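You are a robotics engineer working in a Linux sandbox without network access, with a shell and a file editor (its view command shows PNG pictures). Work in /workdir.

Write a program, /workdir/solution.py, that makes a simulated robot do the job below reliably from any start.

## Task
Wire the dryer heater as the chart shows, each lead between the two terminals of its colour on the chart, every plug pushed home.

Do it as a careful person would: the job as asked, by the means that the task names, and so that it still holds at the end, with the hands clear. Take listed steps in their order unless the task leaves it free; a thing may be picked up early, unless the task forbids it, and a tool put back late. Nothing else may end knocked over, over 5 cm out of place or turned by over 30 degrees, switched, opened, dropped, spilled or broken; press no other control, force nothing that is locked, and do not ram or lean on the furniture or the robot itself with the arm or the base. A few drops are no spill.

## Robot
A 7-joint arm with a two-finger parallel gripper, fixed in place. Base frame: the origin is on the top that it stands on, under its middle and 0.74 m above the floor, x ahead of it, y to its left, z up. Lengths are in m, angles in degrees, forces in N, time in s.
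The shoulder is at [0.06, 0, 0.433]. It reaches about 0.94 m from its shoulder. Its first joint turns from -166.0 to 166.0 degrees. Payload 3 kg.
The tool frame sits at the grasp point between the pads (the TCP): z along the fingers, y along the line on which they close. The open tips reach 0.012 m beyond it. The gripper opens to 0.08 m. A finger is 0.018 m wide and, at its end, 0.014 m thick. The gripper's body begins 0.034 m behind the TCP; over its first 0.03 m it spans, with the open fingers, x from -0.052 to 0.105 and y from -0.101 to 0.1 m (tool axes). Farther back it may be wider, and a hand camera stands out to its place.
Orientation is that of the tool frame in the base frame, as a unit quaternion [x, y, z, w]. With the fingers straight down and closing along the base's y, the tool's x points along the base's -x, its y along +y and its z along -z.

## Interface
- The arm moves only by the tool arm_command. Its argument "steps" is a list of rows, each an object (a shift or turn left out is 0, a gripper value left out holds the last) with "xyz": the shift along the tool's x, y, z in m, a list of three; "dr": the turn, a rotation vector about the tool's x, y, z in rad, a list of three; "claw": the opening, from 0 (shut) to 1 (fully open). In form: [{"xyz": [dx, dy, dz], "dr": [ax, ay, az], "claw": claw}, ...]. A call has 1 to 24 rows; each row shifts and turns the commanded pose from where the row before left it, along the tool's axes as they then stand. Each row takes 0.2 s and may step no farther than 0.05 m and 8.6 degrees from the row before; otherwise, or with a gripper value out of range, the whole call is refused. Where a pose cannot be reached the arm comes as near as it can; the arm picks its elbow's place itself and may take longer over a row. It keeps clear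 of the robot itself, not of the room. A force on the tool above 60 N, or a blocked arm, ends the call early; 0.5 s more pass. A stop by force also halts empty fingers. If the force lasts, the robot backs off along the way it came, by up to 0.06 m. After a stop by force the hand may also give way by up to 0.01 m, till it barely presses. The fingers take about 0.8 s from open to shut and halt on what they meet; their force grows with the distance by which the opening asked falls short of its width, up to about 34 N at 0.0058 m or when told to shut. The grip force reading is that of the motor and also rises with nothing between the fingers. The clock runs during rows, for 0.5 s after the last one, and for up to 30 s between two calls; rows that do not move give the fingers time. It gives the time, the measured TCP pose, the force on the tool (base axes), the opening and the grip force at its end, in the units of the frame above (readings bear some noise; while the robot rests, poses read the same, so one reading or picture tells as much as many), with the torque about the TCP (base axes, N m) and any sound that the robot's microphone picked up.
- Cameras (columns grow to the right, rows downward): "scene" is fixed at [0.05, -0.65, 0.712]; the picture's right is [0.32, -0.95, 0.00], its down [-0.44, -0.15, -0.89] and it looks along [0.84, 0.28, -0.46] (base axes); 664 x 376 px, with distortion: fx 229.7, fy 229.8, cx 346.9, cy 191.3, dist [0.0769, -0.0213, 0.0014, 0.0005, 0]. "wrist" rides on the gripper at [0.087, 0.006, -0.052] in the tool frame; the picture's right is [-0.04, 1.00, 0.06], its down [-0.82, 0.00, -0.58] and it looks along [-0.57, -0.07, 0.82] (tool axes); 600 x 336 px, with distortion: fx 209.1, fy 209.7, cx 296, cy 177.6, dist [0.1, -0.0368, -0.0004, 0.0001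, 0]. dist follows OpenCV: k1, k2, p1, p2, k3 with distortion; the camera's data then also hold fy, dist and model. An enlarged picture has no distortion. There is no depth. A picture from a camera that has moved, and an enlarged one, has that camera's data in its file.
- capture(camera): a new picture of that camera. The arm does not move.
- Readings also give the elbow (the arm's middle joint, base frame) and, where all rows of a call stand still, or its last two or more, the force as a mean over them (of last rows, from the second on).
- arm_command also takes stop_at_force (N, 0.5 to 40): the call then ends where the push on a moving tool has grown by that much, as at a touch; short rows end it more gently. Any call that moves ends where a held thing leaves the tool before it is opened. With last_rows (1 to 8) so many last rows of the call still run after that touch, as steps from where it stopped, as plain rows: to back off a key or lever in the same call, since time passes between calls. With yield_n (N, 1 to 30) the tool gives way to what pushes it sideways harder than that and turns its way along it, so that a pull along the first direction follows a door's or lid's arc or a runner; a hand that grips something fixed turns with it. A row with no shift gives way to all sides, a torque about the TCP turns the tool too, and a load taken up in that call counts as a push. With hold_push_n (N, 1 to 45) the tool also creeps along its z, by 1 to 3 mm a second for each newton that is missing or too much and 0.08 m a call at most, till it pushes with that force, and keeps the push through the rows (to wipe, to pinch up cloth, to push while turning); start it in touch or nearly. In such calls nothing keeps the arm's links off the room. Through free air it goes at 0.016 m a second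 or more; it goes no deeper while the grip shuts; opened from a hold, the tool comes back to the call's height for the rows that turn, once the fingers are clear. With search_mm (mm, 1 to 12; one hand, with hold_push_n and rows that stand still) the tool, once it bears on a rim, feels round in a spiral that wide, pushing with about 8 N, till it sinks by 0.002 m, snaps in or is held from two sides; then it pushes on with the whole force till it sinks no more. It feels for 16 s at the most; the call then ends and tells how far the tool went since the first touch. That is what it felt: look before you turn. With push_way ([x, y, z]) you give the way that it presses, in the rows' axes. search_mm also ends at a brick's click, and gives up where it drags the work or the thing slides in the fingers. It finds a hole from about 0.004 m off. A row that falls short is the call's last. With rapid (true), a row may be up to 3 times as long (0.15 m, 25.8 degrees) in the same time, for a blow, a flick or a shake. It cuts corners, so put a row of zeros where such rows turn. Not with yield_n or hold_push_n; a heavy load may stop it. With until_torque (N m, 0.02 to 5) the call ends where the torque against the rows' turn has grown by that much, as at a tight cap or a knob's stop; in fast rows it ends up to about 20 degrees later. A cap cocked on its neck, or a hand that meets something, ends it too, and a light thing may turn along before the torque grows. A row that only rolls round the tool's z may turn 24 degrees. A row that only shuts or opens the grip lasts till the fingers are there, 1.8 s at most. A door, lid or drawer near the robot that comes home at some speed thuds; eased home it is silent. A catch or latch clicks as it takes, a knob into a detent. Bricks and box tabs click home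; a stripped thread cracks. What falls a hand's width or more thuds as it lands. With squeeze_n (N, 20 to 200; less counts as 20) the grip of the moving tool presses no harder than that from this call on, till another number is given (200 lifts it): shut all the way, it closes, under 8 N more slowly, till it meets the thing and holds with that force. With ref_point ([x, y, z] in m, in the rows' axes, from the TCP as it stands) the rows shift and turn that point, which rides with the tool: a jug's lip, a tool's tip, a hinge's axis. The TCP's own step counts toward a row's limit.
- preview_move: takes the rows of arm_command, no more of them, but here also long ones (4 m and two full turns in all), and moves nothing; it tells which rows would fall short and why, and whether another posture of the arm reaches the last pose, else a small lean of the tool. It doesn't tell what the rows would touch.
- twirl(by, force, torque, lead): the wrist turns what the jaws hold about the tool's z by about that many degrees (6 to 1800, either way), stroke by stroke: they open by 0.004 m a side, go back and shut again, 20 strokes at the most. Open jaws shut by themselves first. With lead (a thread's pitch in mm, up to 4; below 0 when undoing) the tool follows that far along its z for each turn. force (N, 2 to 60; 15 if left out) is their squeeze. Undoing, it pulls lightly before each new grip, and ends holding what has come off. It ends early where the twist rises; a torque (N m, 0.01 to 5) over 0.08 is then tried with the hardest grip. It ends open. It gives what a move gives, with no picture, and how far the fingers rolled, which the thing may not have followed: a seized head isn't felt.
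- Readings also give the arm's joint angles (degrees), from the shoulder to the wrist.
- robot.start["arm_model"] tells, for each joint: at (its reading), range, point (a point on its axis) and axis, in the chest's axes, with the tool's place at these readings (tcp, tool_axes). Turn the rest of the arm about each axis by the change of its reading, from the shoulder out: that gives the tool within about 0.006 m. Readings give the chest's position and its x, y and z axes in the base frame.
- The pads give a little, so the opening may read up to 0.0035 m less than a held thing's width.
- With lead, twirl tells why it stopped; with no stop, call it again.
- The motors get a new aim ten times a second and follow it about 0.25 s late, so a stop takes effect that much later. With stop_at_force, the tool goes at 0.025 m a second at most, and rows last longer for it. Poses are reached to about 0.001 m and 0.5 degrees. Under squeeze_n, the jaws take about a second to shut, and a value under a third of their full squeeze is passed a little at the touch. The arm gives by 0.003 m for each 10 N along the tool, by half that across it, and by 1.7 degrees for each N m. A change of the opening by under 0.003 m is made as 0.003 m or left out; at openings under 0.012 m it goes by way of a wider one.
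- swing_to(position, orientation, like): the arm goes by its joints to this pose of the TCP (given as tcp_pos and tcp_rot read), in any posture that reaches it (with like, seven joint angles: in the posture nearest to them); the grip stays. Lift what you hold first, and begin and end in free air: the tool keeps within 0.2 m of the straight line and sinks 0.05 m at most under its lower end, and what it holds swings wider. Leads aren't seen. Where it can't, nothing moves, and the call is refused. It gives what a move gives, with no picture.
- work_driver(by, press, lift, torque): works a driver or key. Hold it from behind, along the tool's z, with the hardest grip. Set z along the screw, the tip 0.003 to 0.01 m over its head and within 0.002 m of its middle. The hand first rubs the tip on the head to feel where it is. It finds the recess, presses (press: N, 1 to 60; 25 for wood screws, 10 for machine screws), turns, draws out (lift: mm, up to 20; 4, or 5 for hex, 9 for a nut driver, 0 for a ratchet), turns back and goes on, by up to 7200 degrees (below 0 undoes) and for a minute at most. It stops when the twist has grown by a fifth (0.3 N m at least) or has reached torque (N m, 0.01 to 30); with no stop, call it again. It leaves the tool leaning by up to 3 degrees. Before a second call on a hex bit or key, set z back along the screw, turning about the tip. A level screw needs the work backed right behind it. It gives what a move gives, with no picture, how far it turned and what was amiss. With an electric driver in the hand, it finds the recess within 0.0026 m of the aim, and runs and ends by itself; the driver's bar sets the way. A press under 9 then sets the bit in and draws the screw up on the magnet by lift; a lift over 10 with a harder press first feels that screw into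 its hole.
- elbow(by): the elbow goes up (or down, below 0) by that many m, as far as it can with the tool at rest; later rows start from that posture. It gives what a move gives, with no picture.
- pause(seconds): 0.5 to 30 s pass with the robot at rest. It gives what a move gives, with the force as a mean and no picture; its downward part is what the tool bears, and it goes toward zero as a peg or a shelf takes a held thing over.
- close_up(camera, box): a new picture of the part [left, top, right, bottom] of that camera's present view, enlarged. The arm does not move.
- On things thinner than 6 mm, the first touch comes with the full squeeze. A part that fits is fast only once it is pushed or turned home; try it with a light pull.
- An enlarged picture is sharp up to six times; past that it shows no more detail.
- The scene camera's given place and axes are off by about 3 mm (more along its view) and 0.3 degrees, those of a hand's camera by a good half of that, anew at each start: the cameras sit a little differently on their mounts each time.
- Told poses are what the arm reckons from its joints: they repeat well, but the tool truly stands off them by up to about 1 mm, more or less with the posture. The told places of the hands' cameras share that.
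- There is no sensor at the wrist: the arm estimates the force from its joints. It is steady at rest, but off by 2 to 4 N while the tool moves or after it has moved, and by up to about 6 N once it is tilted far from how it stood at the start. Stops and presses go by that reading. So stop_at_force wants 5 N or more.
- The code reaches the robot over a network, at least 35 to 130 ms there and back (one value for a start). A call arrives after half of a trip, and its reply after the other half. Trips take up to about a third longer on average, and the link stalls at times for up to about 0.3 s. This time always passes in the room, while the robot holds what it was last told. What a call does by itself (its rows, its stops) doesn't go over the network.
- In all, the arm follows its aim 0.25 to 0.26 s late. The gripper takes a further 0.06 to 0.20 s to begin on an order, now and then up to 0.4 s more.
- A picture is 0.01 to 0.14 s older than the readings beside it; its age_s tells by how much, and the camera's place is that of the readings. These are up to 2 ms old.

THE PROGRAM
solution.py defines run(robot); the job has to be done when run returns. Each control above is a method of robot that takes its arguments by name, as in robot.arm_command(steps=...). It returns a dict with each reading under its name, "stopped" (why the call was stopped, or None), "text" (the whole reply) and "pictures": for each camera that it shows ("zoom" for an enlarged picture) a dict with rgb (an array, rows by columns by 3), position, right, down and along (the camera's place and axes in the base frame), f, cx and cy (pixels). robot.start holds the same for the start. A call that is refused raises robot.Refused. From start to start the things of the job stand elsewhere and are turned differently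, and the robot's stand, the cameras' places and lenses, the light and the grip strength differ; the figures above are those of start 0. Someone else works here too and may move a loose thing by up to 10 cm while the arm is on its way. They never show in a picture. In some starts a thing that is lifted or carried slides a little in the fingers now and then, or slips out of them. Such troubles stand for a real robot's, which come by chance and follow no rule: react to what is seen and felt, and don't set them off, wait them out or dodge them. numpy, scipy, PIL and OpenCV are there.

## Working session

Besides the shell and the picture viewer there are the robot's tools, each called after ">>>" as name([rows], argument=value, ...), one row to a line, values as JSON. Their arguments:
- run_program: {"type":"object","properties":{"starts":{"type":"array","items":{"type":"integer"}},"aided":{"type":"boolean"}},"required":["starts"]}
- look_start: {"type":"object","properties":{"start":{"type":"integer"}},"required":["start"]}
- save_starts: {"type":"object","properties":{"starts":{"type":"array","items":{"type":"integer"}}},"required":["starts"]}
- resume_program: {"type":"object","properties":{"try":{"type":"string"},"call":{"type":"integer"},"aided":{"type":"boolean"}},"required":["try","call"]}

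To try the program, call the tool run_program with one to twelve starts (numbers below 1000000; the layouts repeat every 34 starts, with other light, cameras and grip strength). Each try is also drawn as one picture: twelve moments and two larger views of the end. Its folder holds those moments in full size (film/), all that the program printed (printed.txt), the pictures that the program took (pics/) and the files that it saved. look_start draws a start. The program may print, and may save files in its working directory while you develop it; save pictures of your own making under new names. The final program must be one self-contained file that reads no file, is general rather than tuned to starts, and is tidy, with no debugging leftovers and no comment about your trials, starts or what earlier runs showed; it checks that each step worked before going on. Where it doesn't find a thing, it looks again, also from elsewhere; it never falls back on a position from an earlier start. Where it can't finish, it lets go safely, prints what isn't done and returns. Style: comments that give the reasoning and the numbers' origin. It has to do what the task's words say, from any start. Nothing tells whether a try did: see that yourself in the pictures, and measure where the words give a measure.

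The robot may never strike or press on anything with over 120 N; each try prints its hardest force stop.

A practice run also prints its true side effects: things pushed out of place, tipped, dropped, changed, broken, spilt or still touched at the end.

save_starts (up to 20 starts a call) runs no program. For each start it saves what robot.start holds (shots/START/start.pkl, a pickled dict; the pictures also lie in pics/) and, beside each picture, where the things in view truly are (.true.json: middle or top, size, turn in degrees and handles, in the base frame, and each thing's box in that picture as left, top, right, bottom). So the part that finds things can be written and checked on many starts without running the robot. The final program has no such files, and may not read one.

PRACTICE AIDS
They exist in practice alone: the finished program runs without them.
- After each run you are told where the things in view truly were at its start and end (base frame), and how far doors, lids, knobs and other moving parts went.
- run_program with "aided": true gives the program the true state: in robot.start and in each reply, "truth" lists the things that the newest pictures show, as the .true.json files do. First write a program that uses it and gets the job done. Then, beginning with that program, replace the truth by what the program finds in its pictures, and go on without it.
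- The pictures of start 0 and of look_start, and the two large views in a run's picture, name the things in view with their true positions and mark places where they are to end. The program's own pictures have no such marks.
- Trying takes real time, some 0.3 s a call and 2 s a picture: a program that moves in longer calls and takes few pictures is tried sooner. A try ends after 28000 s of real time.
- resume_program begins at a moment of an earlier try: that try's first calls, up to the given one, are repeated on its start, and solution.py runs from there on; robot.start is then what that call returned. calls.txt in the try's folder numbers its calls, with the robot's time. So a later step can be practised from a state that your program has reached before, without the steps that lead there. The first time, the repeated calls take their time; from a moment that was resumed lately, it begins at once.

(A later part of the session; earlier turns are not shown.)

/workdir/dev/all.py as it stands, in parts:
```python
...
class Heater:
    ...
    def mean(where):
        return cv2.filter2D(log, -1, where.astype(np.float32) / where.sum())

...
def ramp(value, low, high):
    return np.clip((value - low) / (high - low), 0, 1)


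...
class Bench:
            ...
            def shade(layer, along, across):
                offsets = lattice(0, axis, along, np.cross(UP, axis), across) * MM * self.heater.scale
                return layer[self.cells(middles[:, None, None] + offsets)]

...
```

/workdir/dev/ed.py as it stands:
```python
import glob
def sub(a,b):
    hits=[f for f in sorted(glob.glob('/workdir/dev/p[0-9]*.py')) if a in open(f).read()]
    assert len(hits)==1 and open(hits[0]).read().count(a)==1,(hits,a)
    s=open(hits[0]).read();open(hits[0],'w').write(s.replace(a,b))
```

```bash
cd /workdir/dev; python3 - <<'EOF'
from ed import sub
sub('''            barrel = shade(maybe, range(-10, 11, 4), (-4, 4)).min(1).mean(1)
''','''            # A highlight along one side makes a barrel look narrower.
            barrel = np.mean([shade(maybe, range(-10, 11, 4), (-half, half)).min(1)
                              for half in (3, 4)], axis=(0, 2))
''')
sub('ramp(r, 1.0, 0.8)','ramp(r - 0.3 * (b - r), 0.85, 0.65)')
EOF
./mk
```

```text
(no output)
```

>>> run_program(starts=[35,40,19,24,28,21,51,14])

```text
start 35: the program ran to its end; ended at 762 s after 509 calls; force stops 0; side effects: none; picture: runs/020_start35/film.png
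truly, at the start (base frame, m): yellow lead middle [0.336, -0.263, 0.0]; yellow plug middle [0.339, -0.161, 0.004], turned -17.0 degrees; yellow plug middle [0.392, -0.177, 0.004], turned -17.0 degrees; black lead middle [0.38, -0.134, 0.006]; black plug middle [0.385, -0.033, 0.004], turned -18.0 degrees; black plug middle [0.438, -0.051, 0.004], turned -18.0 degrees; red lead middle [0.46, -0.165, 0.001]; red plug middle [0.492, -0.068, 0.004], turned -34.0 degrees; red plug middle [0.538, -0.099, 0.004], turned -34.0 degrees; blue lead middle [0.776, -0.103, 0.001]; blue plug middle [0.731, -0.011, 0.004], turned 10.0 degrees; blue plug middle [0.786, 0.0, 0.004], turned 10.0 degrees; wiring chart middle [0.596, 0.222, 0.142], turned -20.0 degrees
truly, at the end (base frame, m): yellow lead middle [0.515, -0.108, 0.025]; yellow plug middle [0.59, -0.043, 0.042], turned -9.0 degrees; yellow plug middle [0.456, -0.023, 0.042], turned -8.0 degrees; black lead middle [0.408, -0.104, 0.019]; black plug middle [0.337, -0.005, 0.042], turned -8.0 degrees; black plug middle [0.505, -0.031, 0.042], turned -9.0 degrees; red lead middle [0.375, -0.102, 0.024]; red plug middle [0.421, -0.019, 0.042], turned -9.0 degrees; red plug middle [0.371, -0.011, 0.042], turned -9.0 degrees; blue lead middle [0.568, -0.136, 0.022]; blue plug middle [0.54, -0.035, 0.042], turned -8.0 degrees; blue plug middle [0.625, -0.048, 0.042], turned -8.0 degrees; wiring chart middle [0.596, 0.222, 0.142], turned -20.0 degrees
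seated 8 rounds 13
real 769 cpu 46

start 40: the program ran to its end; ended at 1112 s after 785 calls; force stops 2, the hardest at 87 N; side effects: none; picture: runs/020_start40/film.png
truly, at the start (base frame, m): yellow lead middle [0.222, -0.1, -0.002]; yellow plug middle [0.217, 0.002, 0.001], turned -13.0 degrees; yellow plug middle [0.271, -0.011, 0.001], turned -13.0 degrees; black lead middle [0.422, -0.011, -0.002]; black plug middle [0.339, 0.048, 0.001], turned 39.0 degrees; black plug middle [0.383, 0.083, 0.001], turned 38.0 degrees; red lead middle [0.484, -0.059, -0.001]; red plug middle [0.475, 0.042, 0.001], turned -8.0 degrees; red plug middle [0.53, 0.032, 0.001], turned -13.0 degrees; blue lead middle [0.666, -0.016, -0.002]; blue plug middle [0.648, 0.085, 0.001], turned -6.0 degrees; blue plug middle [0.704, 0.08, 0.001], turned -6.0 degrees
truly, at the end (base frame, m): yellow lead middle [0.535, 0.075, 0.037]; yellow plug middle [0.566, 0.155, 0.038], turned 14.0 degrees; yellow plug middle [0.434, 0.127, 0.039], turned 13.0 degrees; black lead middle [0.403, 0.035, 0.025]; black plug middle [0.316, 0.101, 0.038], turned 12.0 degrees; black plug middle [0.483, 0.137, 0.038], turned 12.0 degrees; red lead middle [0.392, 0.019, 0.026]; red plug middle [0.35, 0.108, 0.039], turned 12.0 degrees; red plug middle [0.4, 0.119, 0.039], turned 12.0 degrees; blue lead middle [0.564, 0.06, 0.02]; blue plug middle [0.517, 0.144, 0.038], turned 12.0 degrees; blue plug middle [0.6, 0.163, 0.039], turned 12.0 degrees; wiring chart middle [0.329, 0.354, 0.131], turned 12.0 degrees
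seated 8 rounds 19
real 1275 cpu 52

start 19: the program ran to its end; ended at 817 s after 544 calls; force stops 0; side effects: none; picture: runs/020_start19/film.png
truly, at the start (base frame, m): yellow lead middle [0.111, -0.247, 0.002]; yellow plug middle [0.166, -0.161, 0.005], turned -49.0 degrees; yellow plug middle [0.203, -0.204, 0.005], turned -49.0 degrees; black lead middle [0.221, -0.402, 0.004]; black plug middle [0.287, -0.325, 0.005], turned -57.0 degrees; black plug middle [0.32, -0.372, 0.006], turned -60.0 degrees; red lead middle [0.3, -0.378, 0.002]; red plug middle [0.374, -0.308, 0.005], turned -62.0 degrees; red plug middle [0.4, -0.357, 0.005], turned -63.0 degrees; blue lead middle [0.55, -0.47, 0.002]; blue plug middle [0.541, -0.369, 0.005], turned -11.0 degrees; blue plug middle [0.596, -0.379, 0.005], turned -11.0 degrees; wiring chart middle [0.623, -0.132, 0.137], turned -52.0 degrees
truly, at the end (base frame, m): yellow lead middle [0.385, -0.344, 0.027]; yellow plug middle [0.481, -0.322, 0.042], turned -38.0 degrees; yellow plug middle [0.376, -0.241, 0.042], turned -37.0 degrees; black lead middle [0.294, -0.288, 0.027]; black plug middle [0.283, -0.168, 0.042], turned -38.0 degrees; black plug middle [0.415, -0.271, 0.043], turned -38.0 degrees; red lead middle [0.271, -0.279, 0.022]; red plug middle [0.31, -0.189, 0.042], turned -38.0 degrees; red plug middle [0.348, -0.22, 0.042], turned -38.0 degrees; blue lead middle [0.415, -0.392, 0.023]; blue plug middle [0.441, -0.292, 0.042], turned -38.0 degrees; blue plug middle [0.507, -0.344, 0.042], turned -38.0 degrees; wiring chart middle [0.623, -0.132, 0.137], turned -52.0 degrees
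seated 8 rounds 14
real 769 cpu 39

start 24: the program ran to its end; ended at 1223 s after 778 calls; force stops 0; side effects: none; picture: runs/020_start24/film.png
truly, at the start (base frame, m): yellow lead middle [0.537, 0.537, -0.005]; yellow plug middle [0.598, 0.456, -0.001], turned -159.0 degrees; yellow plug middle [0.545, 0.436, -0.001], turned -159.0 degrees; black lead middle [0.382, 0.452, -0.005]; black plug middle [0.417, 0.357, -0.001], turned -176.0 degrees; black plug middle [0.361, 0.353, -0.001], turned -176.0 degrees; red lead middle [0.198, 0.383, -0.005]; red plug middle [0.289, 0.337, -0.001], turned -133.0 degrees; red plug middle [0.251, 0.296, -0.001], turned -133.0 degrees; blue lead middle [0.132, 0.271, -0.005]; blue plug middle [0.22, 0.219, -0.001], turned -137.0 degrees; blue plug middle [0.179, 0.18, -0.001], turned -137.0 degrees; wiring chart middle [0.614, 0.101, 0.136], turned -136.0 degrees
truly, at the end (base frame, m): yellow lead middle [0.317, 0.325, 0.02]; yellow plug middle [0.308, 0.224, 0.035], turned -147.0 degrees; yellow plug middle [0.418, 0.298, 0.035], turned -145.0 degrees; black lead middle [0.401, 0.366, 0.016]; black plug middle [0.515, 0.364, 0.035], turned -146.0 degrees; black plug middle [0.377, 0.27, 0.035], turned -146.0 degrees; red lead middle [0.45, 0.408, 0.033]; red plug middle [0.446, 0.317, 0.035], turned -146.0 degrees; red plug middle [0.487, 0.344, 0.036], turned -147.0 degrees; blue lead middle [0.265, 0.31, 0.022]; blue plug middle [0.348, 0.251, 0.036], turned -146.0 degrees; blue plug middle [0.279, 0.205, 0.035], turned -146.0 degrees; wiring chart middle [0.614, 0.101, 0.136], turned -136.0 degrees
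seated 8 rounds 21
real 1258 cpu 51

start 28: the program ran to its end; ended at 1428 s after 1109 calls; force stops 0; side effects: none; picture: runs/020_start28/film.png
truly, at the start (base frame, m): yellow lead middle [0.53, 0.599, -0.002]; yellow plug middle [0.593, 0.518, 0.002], turned -158.0 degrees; yellow plug middle [0.541, 0.497, 0.002], turned -158.0 degrees; black lead middle [0.342, 0.454, -0.002]; black plug middle [0.439, 0.416, 0.002], turned -127.0 degrees; black plug middle [0.403, 0.373, 0.002], turned -124.0 degrees; red lead middle [0.253, 0.461, 0.0]; red plug middle [0.354, 0.426, 0.002], turned -121.0 degrees; red plug middle [0.31, 0.379, 0.002], turned -126.0 degrees; blue lead middle [0.143, 0.266, -0.002]; blue plug middle [0.242, 0.237, 0.002], turned -122.0 degrees; blue plug middle [0.212, 0.189, 0.002], turned -122.0 degrees; wiring chart middle [0.534, 0.094, 0.126], turned -130.0 degrees
truly, at the end (base frame, m): yellow lead middle [0.344, 0.368, 0.033]; yellow plug middle [0.335, 0.264, 0.04], turned 39.0 degrees; yellow plug middle [0.442, 0.35, 0.04], turned -140.0 degrees; black lead middle [0.416, 0.435, 0.02]; black plug middle [0.536, 0.426, 0.04], turned -141.0 degrees; black plug middle [0.403, 0.318, 0.04], turned -141.0 degrees; red lead middle [0.441, 0.438, 0.019]; red plug middle [0.509, 0.404, 0.04], turned -141.0 degrees; red plug middle [0.469, 0.372, 0.04], turned -141.0 degrees; blue lead middle [0.279, 0.339, 0.021]; blue plug middle [0.375, 0.296, 0.04], turned -141.0 degrees; blue plug middle [0.307, 0.242, 0.04], turned -142.0 degrees; wiring chart middle [0.534, 0.094, 0.126], turned -130.0 degrees
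seated 8 rounds 22
real 1407 cpu 76

start 21: the program ran to its end; ended at 872 s after 574 calls; force stops 0; side effects: none; picture: runs/020_start21/film.png
truly, at the start (base frame, m): yellow lead middle [0.189, 0.13, -0.002]; black lead middle [0.378, 0.026, -0.002]; black plug middle [0.368, 0.128, 0.001], turned -10.0 degrees; black plug middle [0.423, 0.118, 0.001], turned -10.0 degrees; red lead middle [0.52, 0.049, -0.002]; red plug middle [0.46, 0.132, 0.001], turned 20.0 degrees; red plug middle [0.513, 0.151, 0.001], turned 20.0 degrees; blue lead middle [0.746, 0.201, -0.002]; blue plug middle [0.719, 0.3, 0.001], turned -1.0 degrees; blue plug middle [0.775, 0.299, 0.001], turned -1.0 degrees
truly, at the end (base frame, m): yellow lead middle [0.556, 0.161, 0.021]; yellow plug middle [0.462, 0.23, 0.039], turned 14.0 degrees; yellow plug middle [0.595, 0.265, 0.039], turned 14.0 degrees; black lead middle [0.446, 0.145, 0.029]; black plug middle [0.511, 0.243, 0.039], turned 14.0 degrees; black plug middle [0.344, 0.201, 0.039], turned 14.0 degrees; red lead middle [0.418, 0.121, 0.021]; red plug middle [0.378, 0.209, 0.039], turned 14.0 degrees; red plug middle [0.428, 0.221, 0.039], turned 14.0 degrees; blue lead middle [0.612, 0.17, 0.019]; blue plug middle [0.546, 0.252, 0.039], turned 14.0 degrees; blue plug middle [0.63, 0.273, 0.039], turned 14.0 degrees; wiring chart middle [0.394, 0.474, 0.128], turned 20.0 degrees
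seated 8 rounds 14
real 933 cpu 48

start 51: the program ran to its end; ended at 682 s after 461 calls; force stops 1, the hardest at 60 N; side effects: none; picture: runs/020_start51/film.png
truly, at the start (base frame, m): yellow lead middle [0.201, 0.18, 0.0]; yellow plug middle [0.117, 0.238, 0.003], turned 40.0 degrees; yellow plug middle [0.159, 0.274, 0.003], turned 40.0 degrees; black lead middle [0.409, 0.244, 0.0]; black plug middle [0.312, 0.279, 0.003], turned 54.0 degrees; black plug middle [0.345, 0.324, 0.003], turned 54.0 degrees; red lead middle [0.494, 0.36, 0.0]; red plug middle [0.393, 0.381, 0.003], turned 62.0 degrees; red plug middle [0.419, 0.43, 0.003], turned 62.0 degrees; blue lead middle [0.519, 0.591, 0.0]; blue plug middle [0.427, 0.635, 0.003], turned 49.0 degrees; blue plug middle [0.464, 0.677, 0.003], turned 49.0 degrees
truly, at the end (base frame, m): yellow lead middle [0.379, 0.419, 0.025]; yellow plug middle [0.362, 0.518, 0.041], turned 49.0 degrees; yellow plug middle [0.274, 0.414, 0.041], turned 50.0 degrees; black lead middle [0.32, 0.329, 0.024]; black plug middle [0.197, 0.321, 0.041], turned 50.0 degrees; black plug middle [0.307, 0.452, 0.041], turned 50.0 degrees; red lead middle [0.303, 0.308, 0.021]; red plug middle [0.252, 0.386, 0.041], turned 49.0 degrees; red plug middle [0.219, 0.348, 0.041], turned 50.0 degrees; blue lead middle [0.43, 0.449, 0.021]; blue plug middle [0.33, 0.479, 0.041], turned 50.0 degrees; blue plug middle [0.385, 0.544, 0.04], turned 50.0 degrees; wiring chart middle [0.146, 0.659, 0.127], turned 45.0 degrees
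seated 8 rounds 12
real 672 cpu 35

start 14: the program ran to its end; ended at 1121 s after 957 calls; force stops 2, the hardest at 71 N; side effects: none; picture: runs/020_start14/film.png
truly, at the start (base frame, m): yellow lead middle [0.668, 0.193, -0.001]; yellow plug middle [0.707, 0.098, 0.002], turned -173.0 degrees; yellow plug middle [0.651, 0.091, 0.002], turned -173.0 degrees; black lead middle [0.61, 0.049, -0.001]; black plug middle [0.664, -0.039, 0.002], turned -164.0 degrees; black plug middle [0.61, -0.055, 0.002], turned -164.0 degrees; red lead middle [0.443, 0.039, 0.0]; red plug middle [0.513, -0.036, 0.002], turned -152.0 degrees; red plug middle [0.464, -0.06, 0.002], turned -154.0 degrees; blue lead middle [0.367, 0.063, 0.0]; blue plug middle [0.366, -0.035, 0.002], turned 160.0 degrees; blue plug middle [0.313, -0.03, 0.002], turned 165.0 degrees
truly, at the end (base frame, m): yellow lead middle [0.47, 0.002, 0.025]; yellow plug middle [0.405, -0.078, 0.042], turned -177.0 degrees; yellow plug middle [0.545, -0.071, 0.042], turned -177.0 degrees; black lead middle [0.577, 0.018, 0.022]; black plug middle [0.67, -0.066, 0.042], turned -177.0 degrees; black plug middle [0.493, -0.072, 0.042], turned -177.0 degrees; red lead middle [0.541, -0.03, 0.025]; red plug middle [0.634, -0.067, 0.042], turned -176.0 degrees; red plug middle [0.582, -0.069, 0.042], turned 2.0 degrees; blue lead middle [0.476, -0.048, 0.034]; blue plug middle [0.45, -0.075, 0.014], turned 108.0 degrees; blue plug middle [0.369, -0.079, 0.041], turned -178.0 degrees; wiring chart middle [0.42, -0.35, 0.134], turned 165.0 degrees
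Traceback (most recent call last):
  File "solution.py", line 1495, in run
    try: _run(_Rec(robot))
         ~~~~^^^^^^^^^^^^^
  File "solution.py", line 1469, in run
    wiring.wire()
    ~~~~~~~~~~~^^
  File "solution.py", line 1455, in wire
    raise Stuck("no more moves")
<run_path>.Stuck: no more moves

real 1194 cpu 70
```

```bash
cd /workdir; ls runs | tail -20; dev/tx runs/020_start14
```

```text
017_start43
017_start6
018_start1
018_start19
018_start21
018_start24
018_start28
018_start33
018_start6
018_start9
019_start33
019_start9
020_start14
020_start19
020_start21
020_start24
020_start28
020_start35
020_start40
020_start51
== 020_start14 red2/13
 @84 red [17 -69] d67 c-1.65 CORD 2 -2 0.66 T-1.1 -4.7 G1.6 LAY [-210 -132] 48 S S |
 @121 red [-87 -71] d67 l12 c-0.93 cl0.77 CORD -5 4 0.17 FAILED S !140 the force on the tool passed its limit at 71 N (the readin S |
 @144 blue [-10 -137] c1.01 z5.4 y-122 p-1.3 0.75 T-0.7 -6.2 G10.6 ENTER 8 [-0.4 7.7 -0.8] PUSH 15.6 16N snap S S |
 @191 red [48 -218] s-10 c-2.14 cl0.93 z6.9 y85 p-0.5 0.81 !204 stopped in row 11: the force on the tool passed its limit T-0.9 -7.8 G10.4 ENTER 3 [-0.1 10.1 0.6] PUSH 14.0 11N snap S S |
 @230 black [-68 -113] d87 c3.18 CORD 0 -2 0.69 T-0.9 -4.5 G1.4 LAY [-48 -256] 9 S S |
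 @266 blue [52 -45] d90 s40 l12 c1.09 cl0.27 GUESS CORD 0 10 0.79 B 40 12 0.04 T7.2 -8.4 G2.2 LAY [102 -205] -59 HELD BACK stopped in row 8: the force on the tool changed by SNAG 0 !300 thud S | yel4/12 yel7/11
 @374 black [-52 -205] d37 c2.32 CORD 0 -4 0.69 T-1 -2.6 G2.0 LAY [-7 -182] 3 S | bla5/12v bla1/9
 CHECK snap . . . . . . g8:3.9 0.7 S |
 CHECK set() . . . . . . g8:4.7 0.71 S |
 CHECK set() . . . . . . . S |
 CHECK set() . . . . . . g8:5.5 0.67 S |
 CHECK set() . . . . . . . S |
 CHECK set() . . . . . . g8:3.1 0.66 S |
 CHECK set() . . . . . . g8:3.5 0.68 S |
 CHECK set() . . . . . . g8:5.1 0.68 S |
 CHECK set() . . . . . . g8:5.5 0.67 S |
 CHECK set() . . . . . . . S |
 CHECK set() . . . . . . g8:4.9 0.69 S |
 CHECK set() . . . . . . g8:4.1 0.7 S |
 CHECK set() . . . . . . g8:5.5 0.68 S |
 CHECK set() . . . . . . g8:4.9 0.7 S |
 CHECK set() . . . . . . g8:3.3 0.66 S |
 CHECK set() . . . . . . g8:3.7 0.67 S |
 CHECK set() . . . . . . g8:5.5 0.68 S |
 CHECK set() . . . . . . g8:3.1 0.64 |
```

```bash
cd /workdir; wc -l dev/p*.py; cat dev/p1_core.py dev/p2_arm.py
```

```text
  129 dev/p1_core.py
  263 dev/p2_arm.py
  184 dev/p3_find.py
  259 dev/p4_see.py
   70 dev/p5_job.py
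  258 dev/p6_plan.py
  308 dev/p7_wire.py
 1471 total
"""Wire the dryer heater: read the chart, then push each lead's two plugs into their sockets.

Everything is measured with the hand's camera, as the arm often stands in the scene camera's way.
Lengths are in metres (MM turns millimetres into them), angles in degrees, forces in newtons.
"""
import itertools
from collections import Counter

import cv2
import numpy as np
from scipy import ndimage
from scipy.optimize import least_squares, minimize
from scipy.spatial.transform import Rotation

MM = 0.001
UP = np.array([0.0, 0.0, 1.0])

# The parts' shapes, as measured in enlarged pictures. Their size varies by some percent, so they
# are multiplied by a scale that is measured on the row of sockets.
# Heater frame: origin on the bench under the middle of that row, x from socket 1 to socket 8,
# y into the heater, z up.
BLOCK_X = np.array([-123.2, -41.1, 41.1, 123.2]) * MM
SOCKET_X = (BLOCK_X[:, None] + np.array([-16.85, 16.85]) * MM).ravel()
SOCKET_Z = 41.5 * MM
HEATER_TOP = 88 * MM
PLUG_RADIUS = 5.6 * MM
BARREL, PIN, BOOT = 24.5 * MM, 12.7 * MM, 10 * MM
CORD_RADIUS = 2 * MM
CORD = 0.29                 # a cord's least length


class Stuck(Exception):
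    """The job cannot go on."""


# ---------------------------------------------------------------- geometry and pictures

def unit(v):
    v = np.asarray(v, float)
    return v / np.linalg.norm(v, axis=-1, keepdims=True)


def heading(yaw):
    return np.array([np.cos(np.radians(yaw)), np.sin(np.radians(yaw)), 0.0])


def yaw_of(v):
    return float(np.degrees(np.arctan2(v[1], v[0])))


def wrap(angle):
    return (angle + 180) % 360 - 180


def tool_axes(yaw, lean=0.0):
    """The hand facing along `yaw`, its camera at the rear, the fingertips `lean` degrees ahead."""
    ahead, t = heading(yaw), np.radians(lean)
    z = ahead * np.sin(t) - UP * np.cos(t)
    x = -ahead * np.cos(t) - UP * np.sin(t)
    return np.column_stack([x, np.cross(z, x), z])


def lattice(origin, a, a_steps, b, b_steps):
    """Points of a plane, as a picture: columns run along `a`, rows along `b`."""
    return (origin + np.asarray(a_steps)[None, :, None] * a
            + np.asarray(b_steps)[:, None, None] * b)


def corners(box):
    return np.array(list(itertools.product(*box)), float)


def box_gap(points, box):
    low, high = np.transpose(box)
    return np.maximum(low - points, points - high).max(-1).min()


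def smooth(image, sigma):
    return cv2.GaussianBlur(np.asarray(image, np.float32), (0, 0), sigma)


class View:
    """A picture with its camera. `hidden` are convex sets of points that block the sight."""

    def __init__(self, picture, shift=0.0, hidden=()):
        self.rgb = np.asarray(picture["rgb"], np.float32)
        self.place = np.asarray(picture["position"], float) + shift
        self.axes = np.array([picture[k] for k in ("right", "down", "along")], float)
        self.focal = np.array([picture["f"], picture.get("fy", picture["f"])], float)
        self.centre = np.array([picture["cx"], picture["cy"]], float)
        self.dist = np.asarray(picture.get("dist", np.zeros(5)), float)
        self.size = np.array(self.rgb.shape[1::-1])
        self.clear = np.ones(self.rgb.shape[:2], np.uint8)
        self.hide(hidden)

    def hide(self, shapes):
        for points in shapes:
            # Only the part of a shape that is before the camera can be projected.
            depth = (points - self.place) @ self.axes[2] - 0.01
            cuts = [points[a] + (points[b] - points[a]) * depth[a] / (depth[a] - depth[b])
                    for a in np.flatnonzero(depth > 0) for b in np.flatnonzero(depth <= 0)]
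            if (depth > 0).any():
                hull = cv2.convexHull(self.project([*points[depth > 0], *cuts]).astype(np.int32))
                cv2.fillConvexPoly(self.clear, hull, 0)
        return self

    def project(self, points):
        local = (np.asarray(points) - self.place) @ self.axes.T
        depth = np.maximum(local[..., 2], MM)
        x, y = local[..., 0] / depth, local[..., 1] / depth
        if self.dist.any():
            # The lens polynomial folds back beyond the picture's corners, so it is held there.
            k1, k2, p1, p2, k3 = self.dist
            r2 = np.minimum(x * x + y * y, np.sum((self.size / 2 / self.focal) ** 2))
            gain = 1 + r2 * (k1 + r2 * (k2 + r2 * k3))
            x, y = (x * gain + 2 * p1 * x * y + p2 * (r2 + 2 * x * x),
                    y * gain + 2 * p2 * x * y + p1 * (r2 + 2 * y * y))
        pixels = np.clip(np.stack([x, y], -1) * self.focal + self.centre, -2e5, 2e5)
        return np.where(depth[..., None] > MM, pixels, -2e5)

    def sample(self, points):
        """The colours at these points of the room, and whether each is in sight."""
        pixels = self.project(points).astype(np.float32)
        shape = pixels.shape[:-1]
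        pixels = pixels.reshape(-1, shape[-1], 2)
        rgb = cv2.remap(self.rgb, pixels, None, cv2.INTER_LINEAR, borderMode=cv2.BORDER_REPLICATE)
        seen = cv2.remap(self.clear, pixels, None, cv2.INTER_NEAREST)
        return rgb.reshape(shape + (3,)), seen.reshape(shape) > 0


# ---------------------------------------------------------------- the arm

FULL_OPENING = 0.08
FINGER_TIP = 11.7 * MM       # how far the fingers reach beyond the TCP, by touch
PAD_HALF = 9 * MM            # half a finger's width
FINGER_THICK = 14 * MM
SHOULDER = np.array([0.06, 0.0, 0.433])
# The robot's own stand, base frame: the plate with what it bears, and the round foot under it.
PLATE = [(-0.19, 0.153), (-0.128, 0.218), (0.065, 0.25)]
FOOT = np.array([heading(yaw) * 0.134 + UP * z for yaw in range(0, 360, 15) for z in (-0.01, 0.02)])
# The hand's underside in tool axes: body, its wider upper part, plug box, camera, fingers.
HAND = np.vstack([corners([(-20, 20), np.linspace(-101, 101, 21), (-34,)]),
                  corners([(-28, 28), np.linspace(-101, 101, 21), (-55,)]),
                  corners([(-52, -36), (-22, 0, 22), (-48,)]),
                  corners([(71, 90, 108), np.linspace(-65, 65, 14), (-43,)]),
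                  corners([(-9, 9), (-25, -11, 11, 25), (12,)]),
                  corners([(-11, 11), (-40, 40), (-22,)])]) * MM


def reach_of(place):
    return np.hypot(*(place - SHOULDER)[..., :2].T)


def finger_shapes(opening):
    """Each finger's tip and its slanting shank as corner points in tool axes, with some margin."""
    shapes = []
    for side in (-1, 1):
        tip = corners([(-11, 11), (-1.5, 16), (-9, 14)])
        root = corners([(-13, 13), (12, 29), (-38, -24)])
        shank = np.vstack([corners([(-12, 12), (5, 18), (-5,)]), root])
        shapes += [(part * MM + [0, opening / 2, 0]) * [1, side, 1] for part in (tip, shank)]
    return shapes


class Kinematics:
    """The arm's joints, to choose a posture: left to itself the arm winds up against its stops."""

    def __init__(self, start):
        model, chest = start["arm_model"], np.array(start["chest position"])
        self.at, self.range = np.array(model["at"]), np.array(model["range"]).T
        self.points = np.array(model["point"] + [model["tcp"]]) + chest
        self.hinges = unit(model["axis"])
        self.tool = Rotation.from_quat(start["tcp_rot"]).as_matrix()

    def forward(self, joints):
        """For many postures: the places of the joints and the TCP, the joint axes, the tool axes."""
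        turn = np.tile(np.eye(3), (len(joints), 1, 1))
        places, hinges = [turn @ self.points[0]], []
        for k, angle in enumerate(np.radians(joints - self.at).T):
            hinges.append(turn @ self.hinges[k])
            turn = turn @ Rotation.from_rotvec(angle[:, None] * self.hinges[k]).as_matrix()
            places.append(places[-1] + turn @ (self.points[k + 1] - self.points[k]))
        return np.stack(places, 1), np.stack(hinges, 1), turn @ self.tool

    def solve(self, joints, place, axes):
        """From each posture the nearest one with this tool pose, and its cost (inf: none)."""
        low, high = self.range
        for _ in range(25):
            joints = np.clip(joints, low + 2, high - 2)
            places, hinges, tool = self.forward(joints)
            # A radian counts as 0.3 m.
            twist = Rotation.from_matrix(axes @ tool.transpose(0, 2, 1)).as_rotvec()
            error = np.hstack([place - places[:, 7], 0.3 * twist])
            rates = np.dstack([np.cross(hinges, places[:, 7:] - places[:, :7]), 0.3 * hinges])
            damped = rates.transpose(0, 2, 1) @ rates + 2e-4 * np.eye(6)
            step = np.degrees(rates @ np.linalg.solve(damped, error[..., None]))[..., 0]
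            joints = joints + step / np.maximum(np.abs(step).max(1, keepdims=True) / 25, 1)
        margin = np.minimum(joints - low, high - joints)
        elbow, wrist = places[:, 3], places[:, 5]
        # The robot refuses a wrist within about 0.2 m of its column; a high elbow clears the chart.
        cost = ((np.maximum(25 - margin, 0) ** 2).sum(1) / 100 + (joints[:, 2] / 70) ** 2
                + (joints[:, 4] / 100) ** 2 + (np.maximum(0.55 - elbow[:, 2], 0) / 0.08) ** 2
                + (np.maximum(0.25 - reach_of(wrist), 0) / 0.02) ** 2)
        return joints, np.where(np.linalg.norm(error, axis=1) < MM, cost, np.inf)

    def posture(self, poses, now):
        """The posture at the first pose from which the others are best reached, and its cost."""
        place, axes = poses[0]
        arm = yaw_of(place - SHOULDER)
        twist = yaw_of(axes[:, 1]) - 90 - arm
        guesses = [[arm - swivel, bend, swivel, 140, roll, 25, wrap(45 - twist - roll) - 45]
                   for swivel in (-30, 0, 30) for bend in (-25, 35) for roll in range(-150, 151, 30)]
        first, cost = self.solve(np.array(guesses + [now], float), place, axes)
        joints = first
        for pose in poses[1:]:
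            joints, here = self.solve(joints, *pose)
            cost = np.maximum(cost, here)
        best = np.argmin(cost + np.abs(first - now).sum(1) / 500)
        return first[best], cost[best]

    def stages(self, start, goal, depth=3):
        """Postures from `start` to `goal` between which the tool keeps to a straight line."""
        middle = (start + goal) / 2
        places, _, tools = self.forward(np.array([start, middle, goal]))
        wanted = (places[0, 7] + places[2, 7]) / 2
        upright = Rotation.from_rotvec(np.cross(tools[1, :, 2], unit(tools[0, :, 2] + tools[2, :, 2])))
        stray = places[1, 7] - wanted
        if depth and (np.linalg.norm(stray) > 0.02 or stray[2] < -5 * MM or upright.magnitude() > 0.1
                      or abs(goal - start).max() > 100):
            (middle,), (cost,) = self.solve(middle[None], wanted, upright.as_matrix() @ tools[1])
            if np.isfinite(cost):
                return self.stages(start, middle, depth - 1) + self.stages(middle, goal, depth - 1)
            dbg('no stage', stray, upright.magnitude())
        return [goal]


class Arm:
    """Moves in the base frame, and pictures from the hand's camera."""

    def __init__(self, robot):
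        self.robot = robot
        self.heard = set()
        self.kinematics = Kinematics(robot.start)
        self.note(robot.start)
        camera = robot.start["pictures"]["wrist"]
        self.lens = camera
        self.camera_place = self.axes.T @ (camera["position"] - self.place)
        self.camera_axes = np.array([camera[k] for k in ("right", "down", "along")]) @ self.axes
        self.camera_error = np.zeros(3)

    def note(self, reply):
        self.place = np.array(reply["tcp_pos"], float)
        self.axes = Rotation.from_quat(reply["tcp_rot"]).as_matrix()
        self.force = np.array(reply["force"], float)
        self.opening = reply["grip_width"]
        self.joints = np.array(reply["joint angles"], float)
        self.stopped = reply["stopped"]
        self.heard |= {sound for sound in ("snap", "pop") if sound in str(reply.get("heard"))}

    def command(self, rows, **options):
        """Runs the rows; False if they were stopped."""
        for first in range(0, len(rows), 24):
            self.note(self.robot.arm_command(steps=rows[first:first + 24], **options))
            if self.stopped:
                return False
        return True

    @staticmethod
    def path(start, start_axes, goal, goal_axes, step):
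        """Rows along a straight line, each of at most `step` and 8 degrees."""
        turn = Rotation.from_matrix(start_axes.T @ goal_axes).as_rotvec()
        count = int(max(np.linalg.norm(goal - start) / step, np.degrees(np.linalg.norm(turn)) / 8)) + 1
        shift = start_axes.T @ (goal - start) / count
        return [{"xyz": Rotation.from_rotvec(-turn * k / count).apply(shift).tolist(),
                 "dr": (turn / count).tolist()} for k in range(count)]

    def is_at(self, place, axes):
        turn = Rotation.from_matrix(axes.T @ self.axes).magnitude()
        return np.linalg.norm(place - self.place) < 4 * MM and np.degrees(turn) < 3

    def move(self, goal, axes=None, step=0.03, **options):
        """Goes there in a straight line; False if it is stopped or falls short."""
        axes = self.axes if axes is None else axes
        return (self.command(self.path(self.place, self.axes, goal, axes, step), **options)
                and self.is_at(goal, axes))

    def shift(self, by, step=0.03, **options):
        return self.move(self.place + by, None, step, **options)

    def swing(self, joints):
        places, _, tools = self.kinematics.forward(joints[None])
        try:
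            self.note(self.robot.swing_to(position=places[0, 7].tolist(), like=joints.tolist(),
                                          orientation=Rotation.from_matrix(tools[0]).as_quat().tolist()))
        except self.robot.Refused as e:
            dbg('refused', e)
            return False
        return True

    def travel(self, place, axes, then=(), **guard):
        """Goes there into the posture that best suits the poses that follow; False if it can't.

        With a guard (stop_at_force) it goes by rows, except where the wrist has to roll over.
        """
        goal, cost = self.kinematics.posture([(place, axes), *then], self.joints)
        dbg('travel', place, round(yaw_of(-axes[:, 0])), goal.round(), round(cost, 1))
        stages = self.kinematics.stages(self.joints, goal) if np.isfinite(cost) else []
        for joints in stages:
            places, _, tools = self.kinematics.forward(joints[None])
            pose = places[0, 7], tools[0]
            straight = guard and abs(joints[4] - self.joints[4]) < 45 and not self.shortfall([pose])
            if straight or not self.swing(joints):
                if not straight and self.shortfall([pose]):
                    break
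                self.move(*pose, **guard)
            if self.stopped:
                return False
        return self.is_at(place, axes) or (not self.shortfall([(place, axes)])
                                           and self.move(place, axes, **guard))

    def shortfall(self, poses):
        """Why the arm could not go straight through these (place, axes); empty if it could."""
        rows, last = [], (self.place, self.axes)
        for place, axes in poses:
            rows.append({"xyz": (last[1].T @ (place - last[0])).tolist(),
                         "dr": Rotation.from_matrix(last[1].T @ axes).as_rotvec().tolist()})
            last = place, axes
        return str(self.robot.preview_move(steps=rows).get("would fall short", ""))

    def grip(self, opening):
        self.command([{"claw": float(np.clip(opening / FULL_OPENING, 0, 1))}, {}])

    def settle(self):
        """The arm creeps for a moment after a move, and a picture is older than its pose."""
        self.note(self.robot.pause(seconds=0.5))

    def looking_pose(self, target, yaw, dip, distance):
        """The tool pose that puts the camera `distance` from `target`, looking down by `dip`."""
        along = self.camera_axes[2]
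        axes = tool_axes(yaw, 90 - dip - np.degrees(np.arctan2(-along[0], along[2])))
        sight = heading(yaw) * np.cos(np.radians(dip)) - UP * np.sin(np.radians(dip))
        return target - sight * distance - axes @ self.camera_place, axes

    def as_view(self, picture):
        body = corners([(-0.02, 0.022), (-0.105, 0.105), (-0.06, -0.033)])
        hidden = [self.place + shape @ self.axes.T for shape in finger_shapes(self.opening) + [body]]
        return View(picture, self.axes @ self.camera_error, hidden)

    def picture(self):
        return self.as_view(self.robot.capture(camera="wrist")["pictures"]["wrist"])

    def close_up(self, points):
        """An enlarged picture of the part of the view that holds these points."""
        right, down, along = self.camera_axes @ self.axes.T
        whole = View(dict(self.lens, position=self.place + self.axes @ self.camera_place,
                          right=right, down=down, along=along), self.axes @ self.camera_error)
        pixels = np.clip(whole.project(points), 0, whole.size)
        middle = (pixels.min(0) + pixels.max(0)) / 2
        half = whole.size / 2 * np.clip(max(np.ptp(pixels, axis=0) / whole.size), 1 / 6, 1)
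        middle = np.clip(middle, half, whole.size - half)
        box = [int(round(v)) for v in (*(middle - half), *(middle + half))]
        return self.as_view(self.robot.close_up(camera="wrist", box=box)["pictures"]["zoom"])

    def calibrate(self):
        """The camera sits up to 3 mm off its told place. The fingers in its picture show how far."""
        shots = []
        for opening in (12 * MM, FULL_OPENING):
            self.grip(opening)
            self.settle()
            half = opening / 2 + FINGER_THICK
            tips = corners([(-PAD_HALF, PAD_HALF), (-half, half), (-PAD_HALF, FINGER_TIP)])
            shots.append((self.close_up(self.place + tips @ self.axes.T), self.place, self.axes, self.opening))
        # Two edges between a black pad and its white finger, in tool axes from the pad's face.
        run = np.linspace(-1, 1, 12)[:, None]
        edges = np.vstack([[9, 9.43, 2.5] + run * [0, 0, 3], [0, 8.06, -7] + run * [5, 0, 0]])

        def dullness(x, gaps):
            # x: the camera's error, and how far blur moves the edges outward, in mm.
            total = 0
            for (view, place, axes, opening), side in itertools.product(shots, (-1, 1)):
                outward = opening / 2 / MM + x[3] + np.array([gaps, np.negative(gaps)])
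                points = (edges + outward[..., None, None] * [0, 1, 0]) * [1, side, 1] - x[:3]
                white, black = np.sqrt(view.sample(place + points * MM @ axes.T)[0].mean(-1))
                total -= (white - black).mean()
            return total

        trials = corners([np.arange(-4, 4.1), np.arange(-4, 4.1, 0.5), np.arange(-4, 4.1, 2), (0,)])
        best = min(trials, key=lambda x: dullness(x, (0.3, 0.6, 0.9)))
        fit = minimize(dullness, best, args=((0.1, 0.2, 0.3, 0.4),), method="Nelder-Mead",
                       options={"initial_simplex": best + 0.4 * np.eye(5, 4)})
        self.camera_error = fit.x[:3] * MM
        keep('camera_error', self.camera_error); dbg('camera', fit.x, fit.fun)
```

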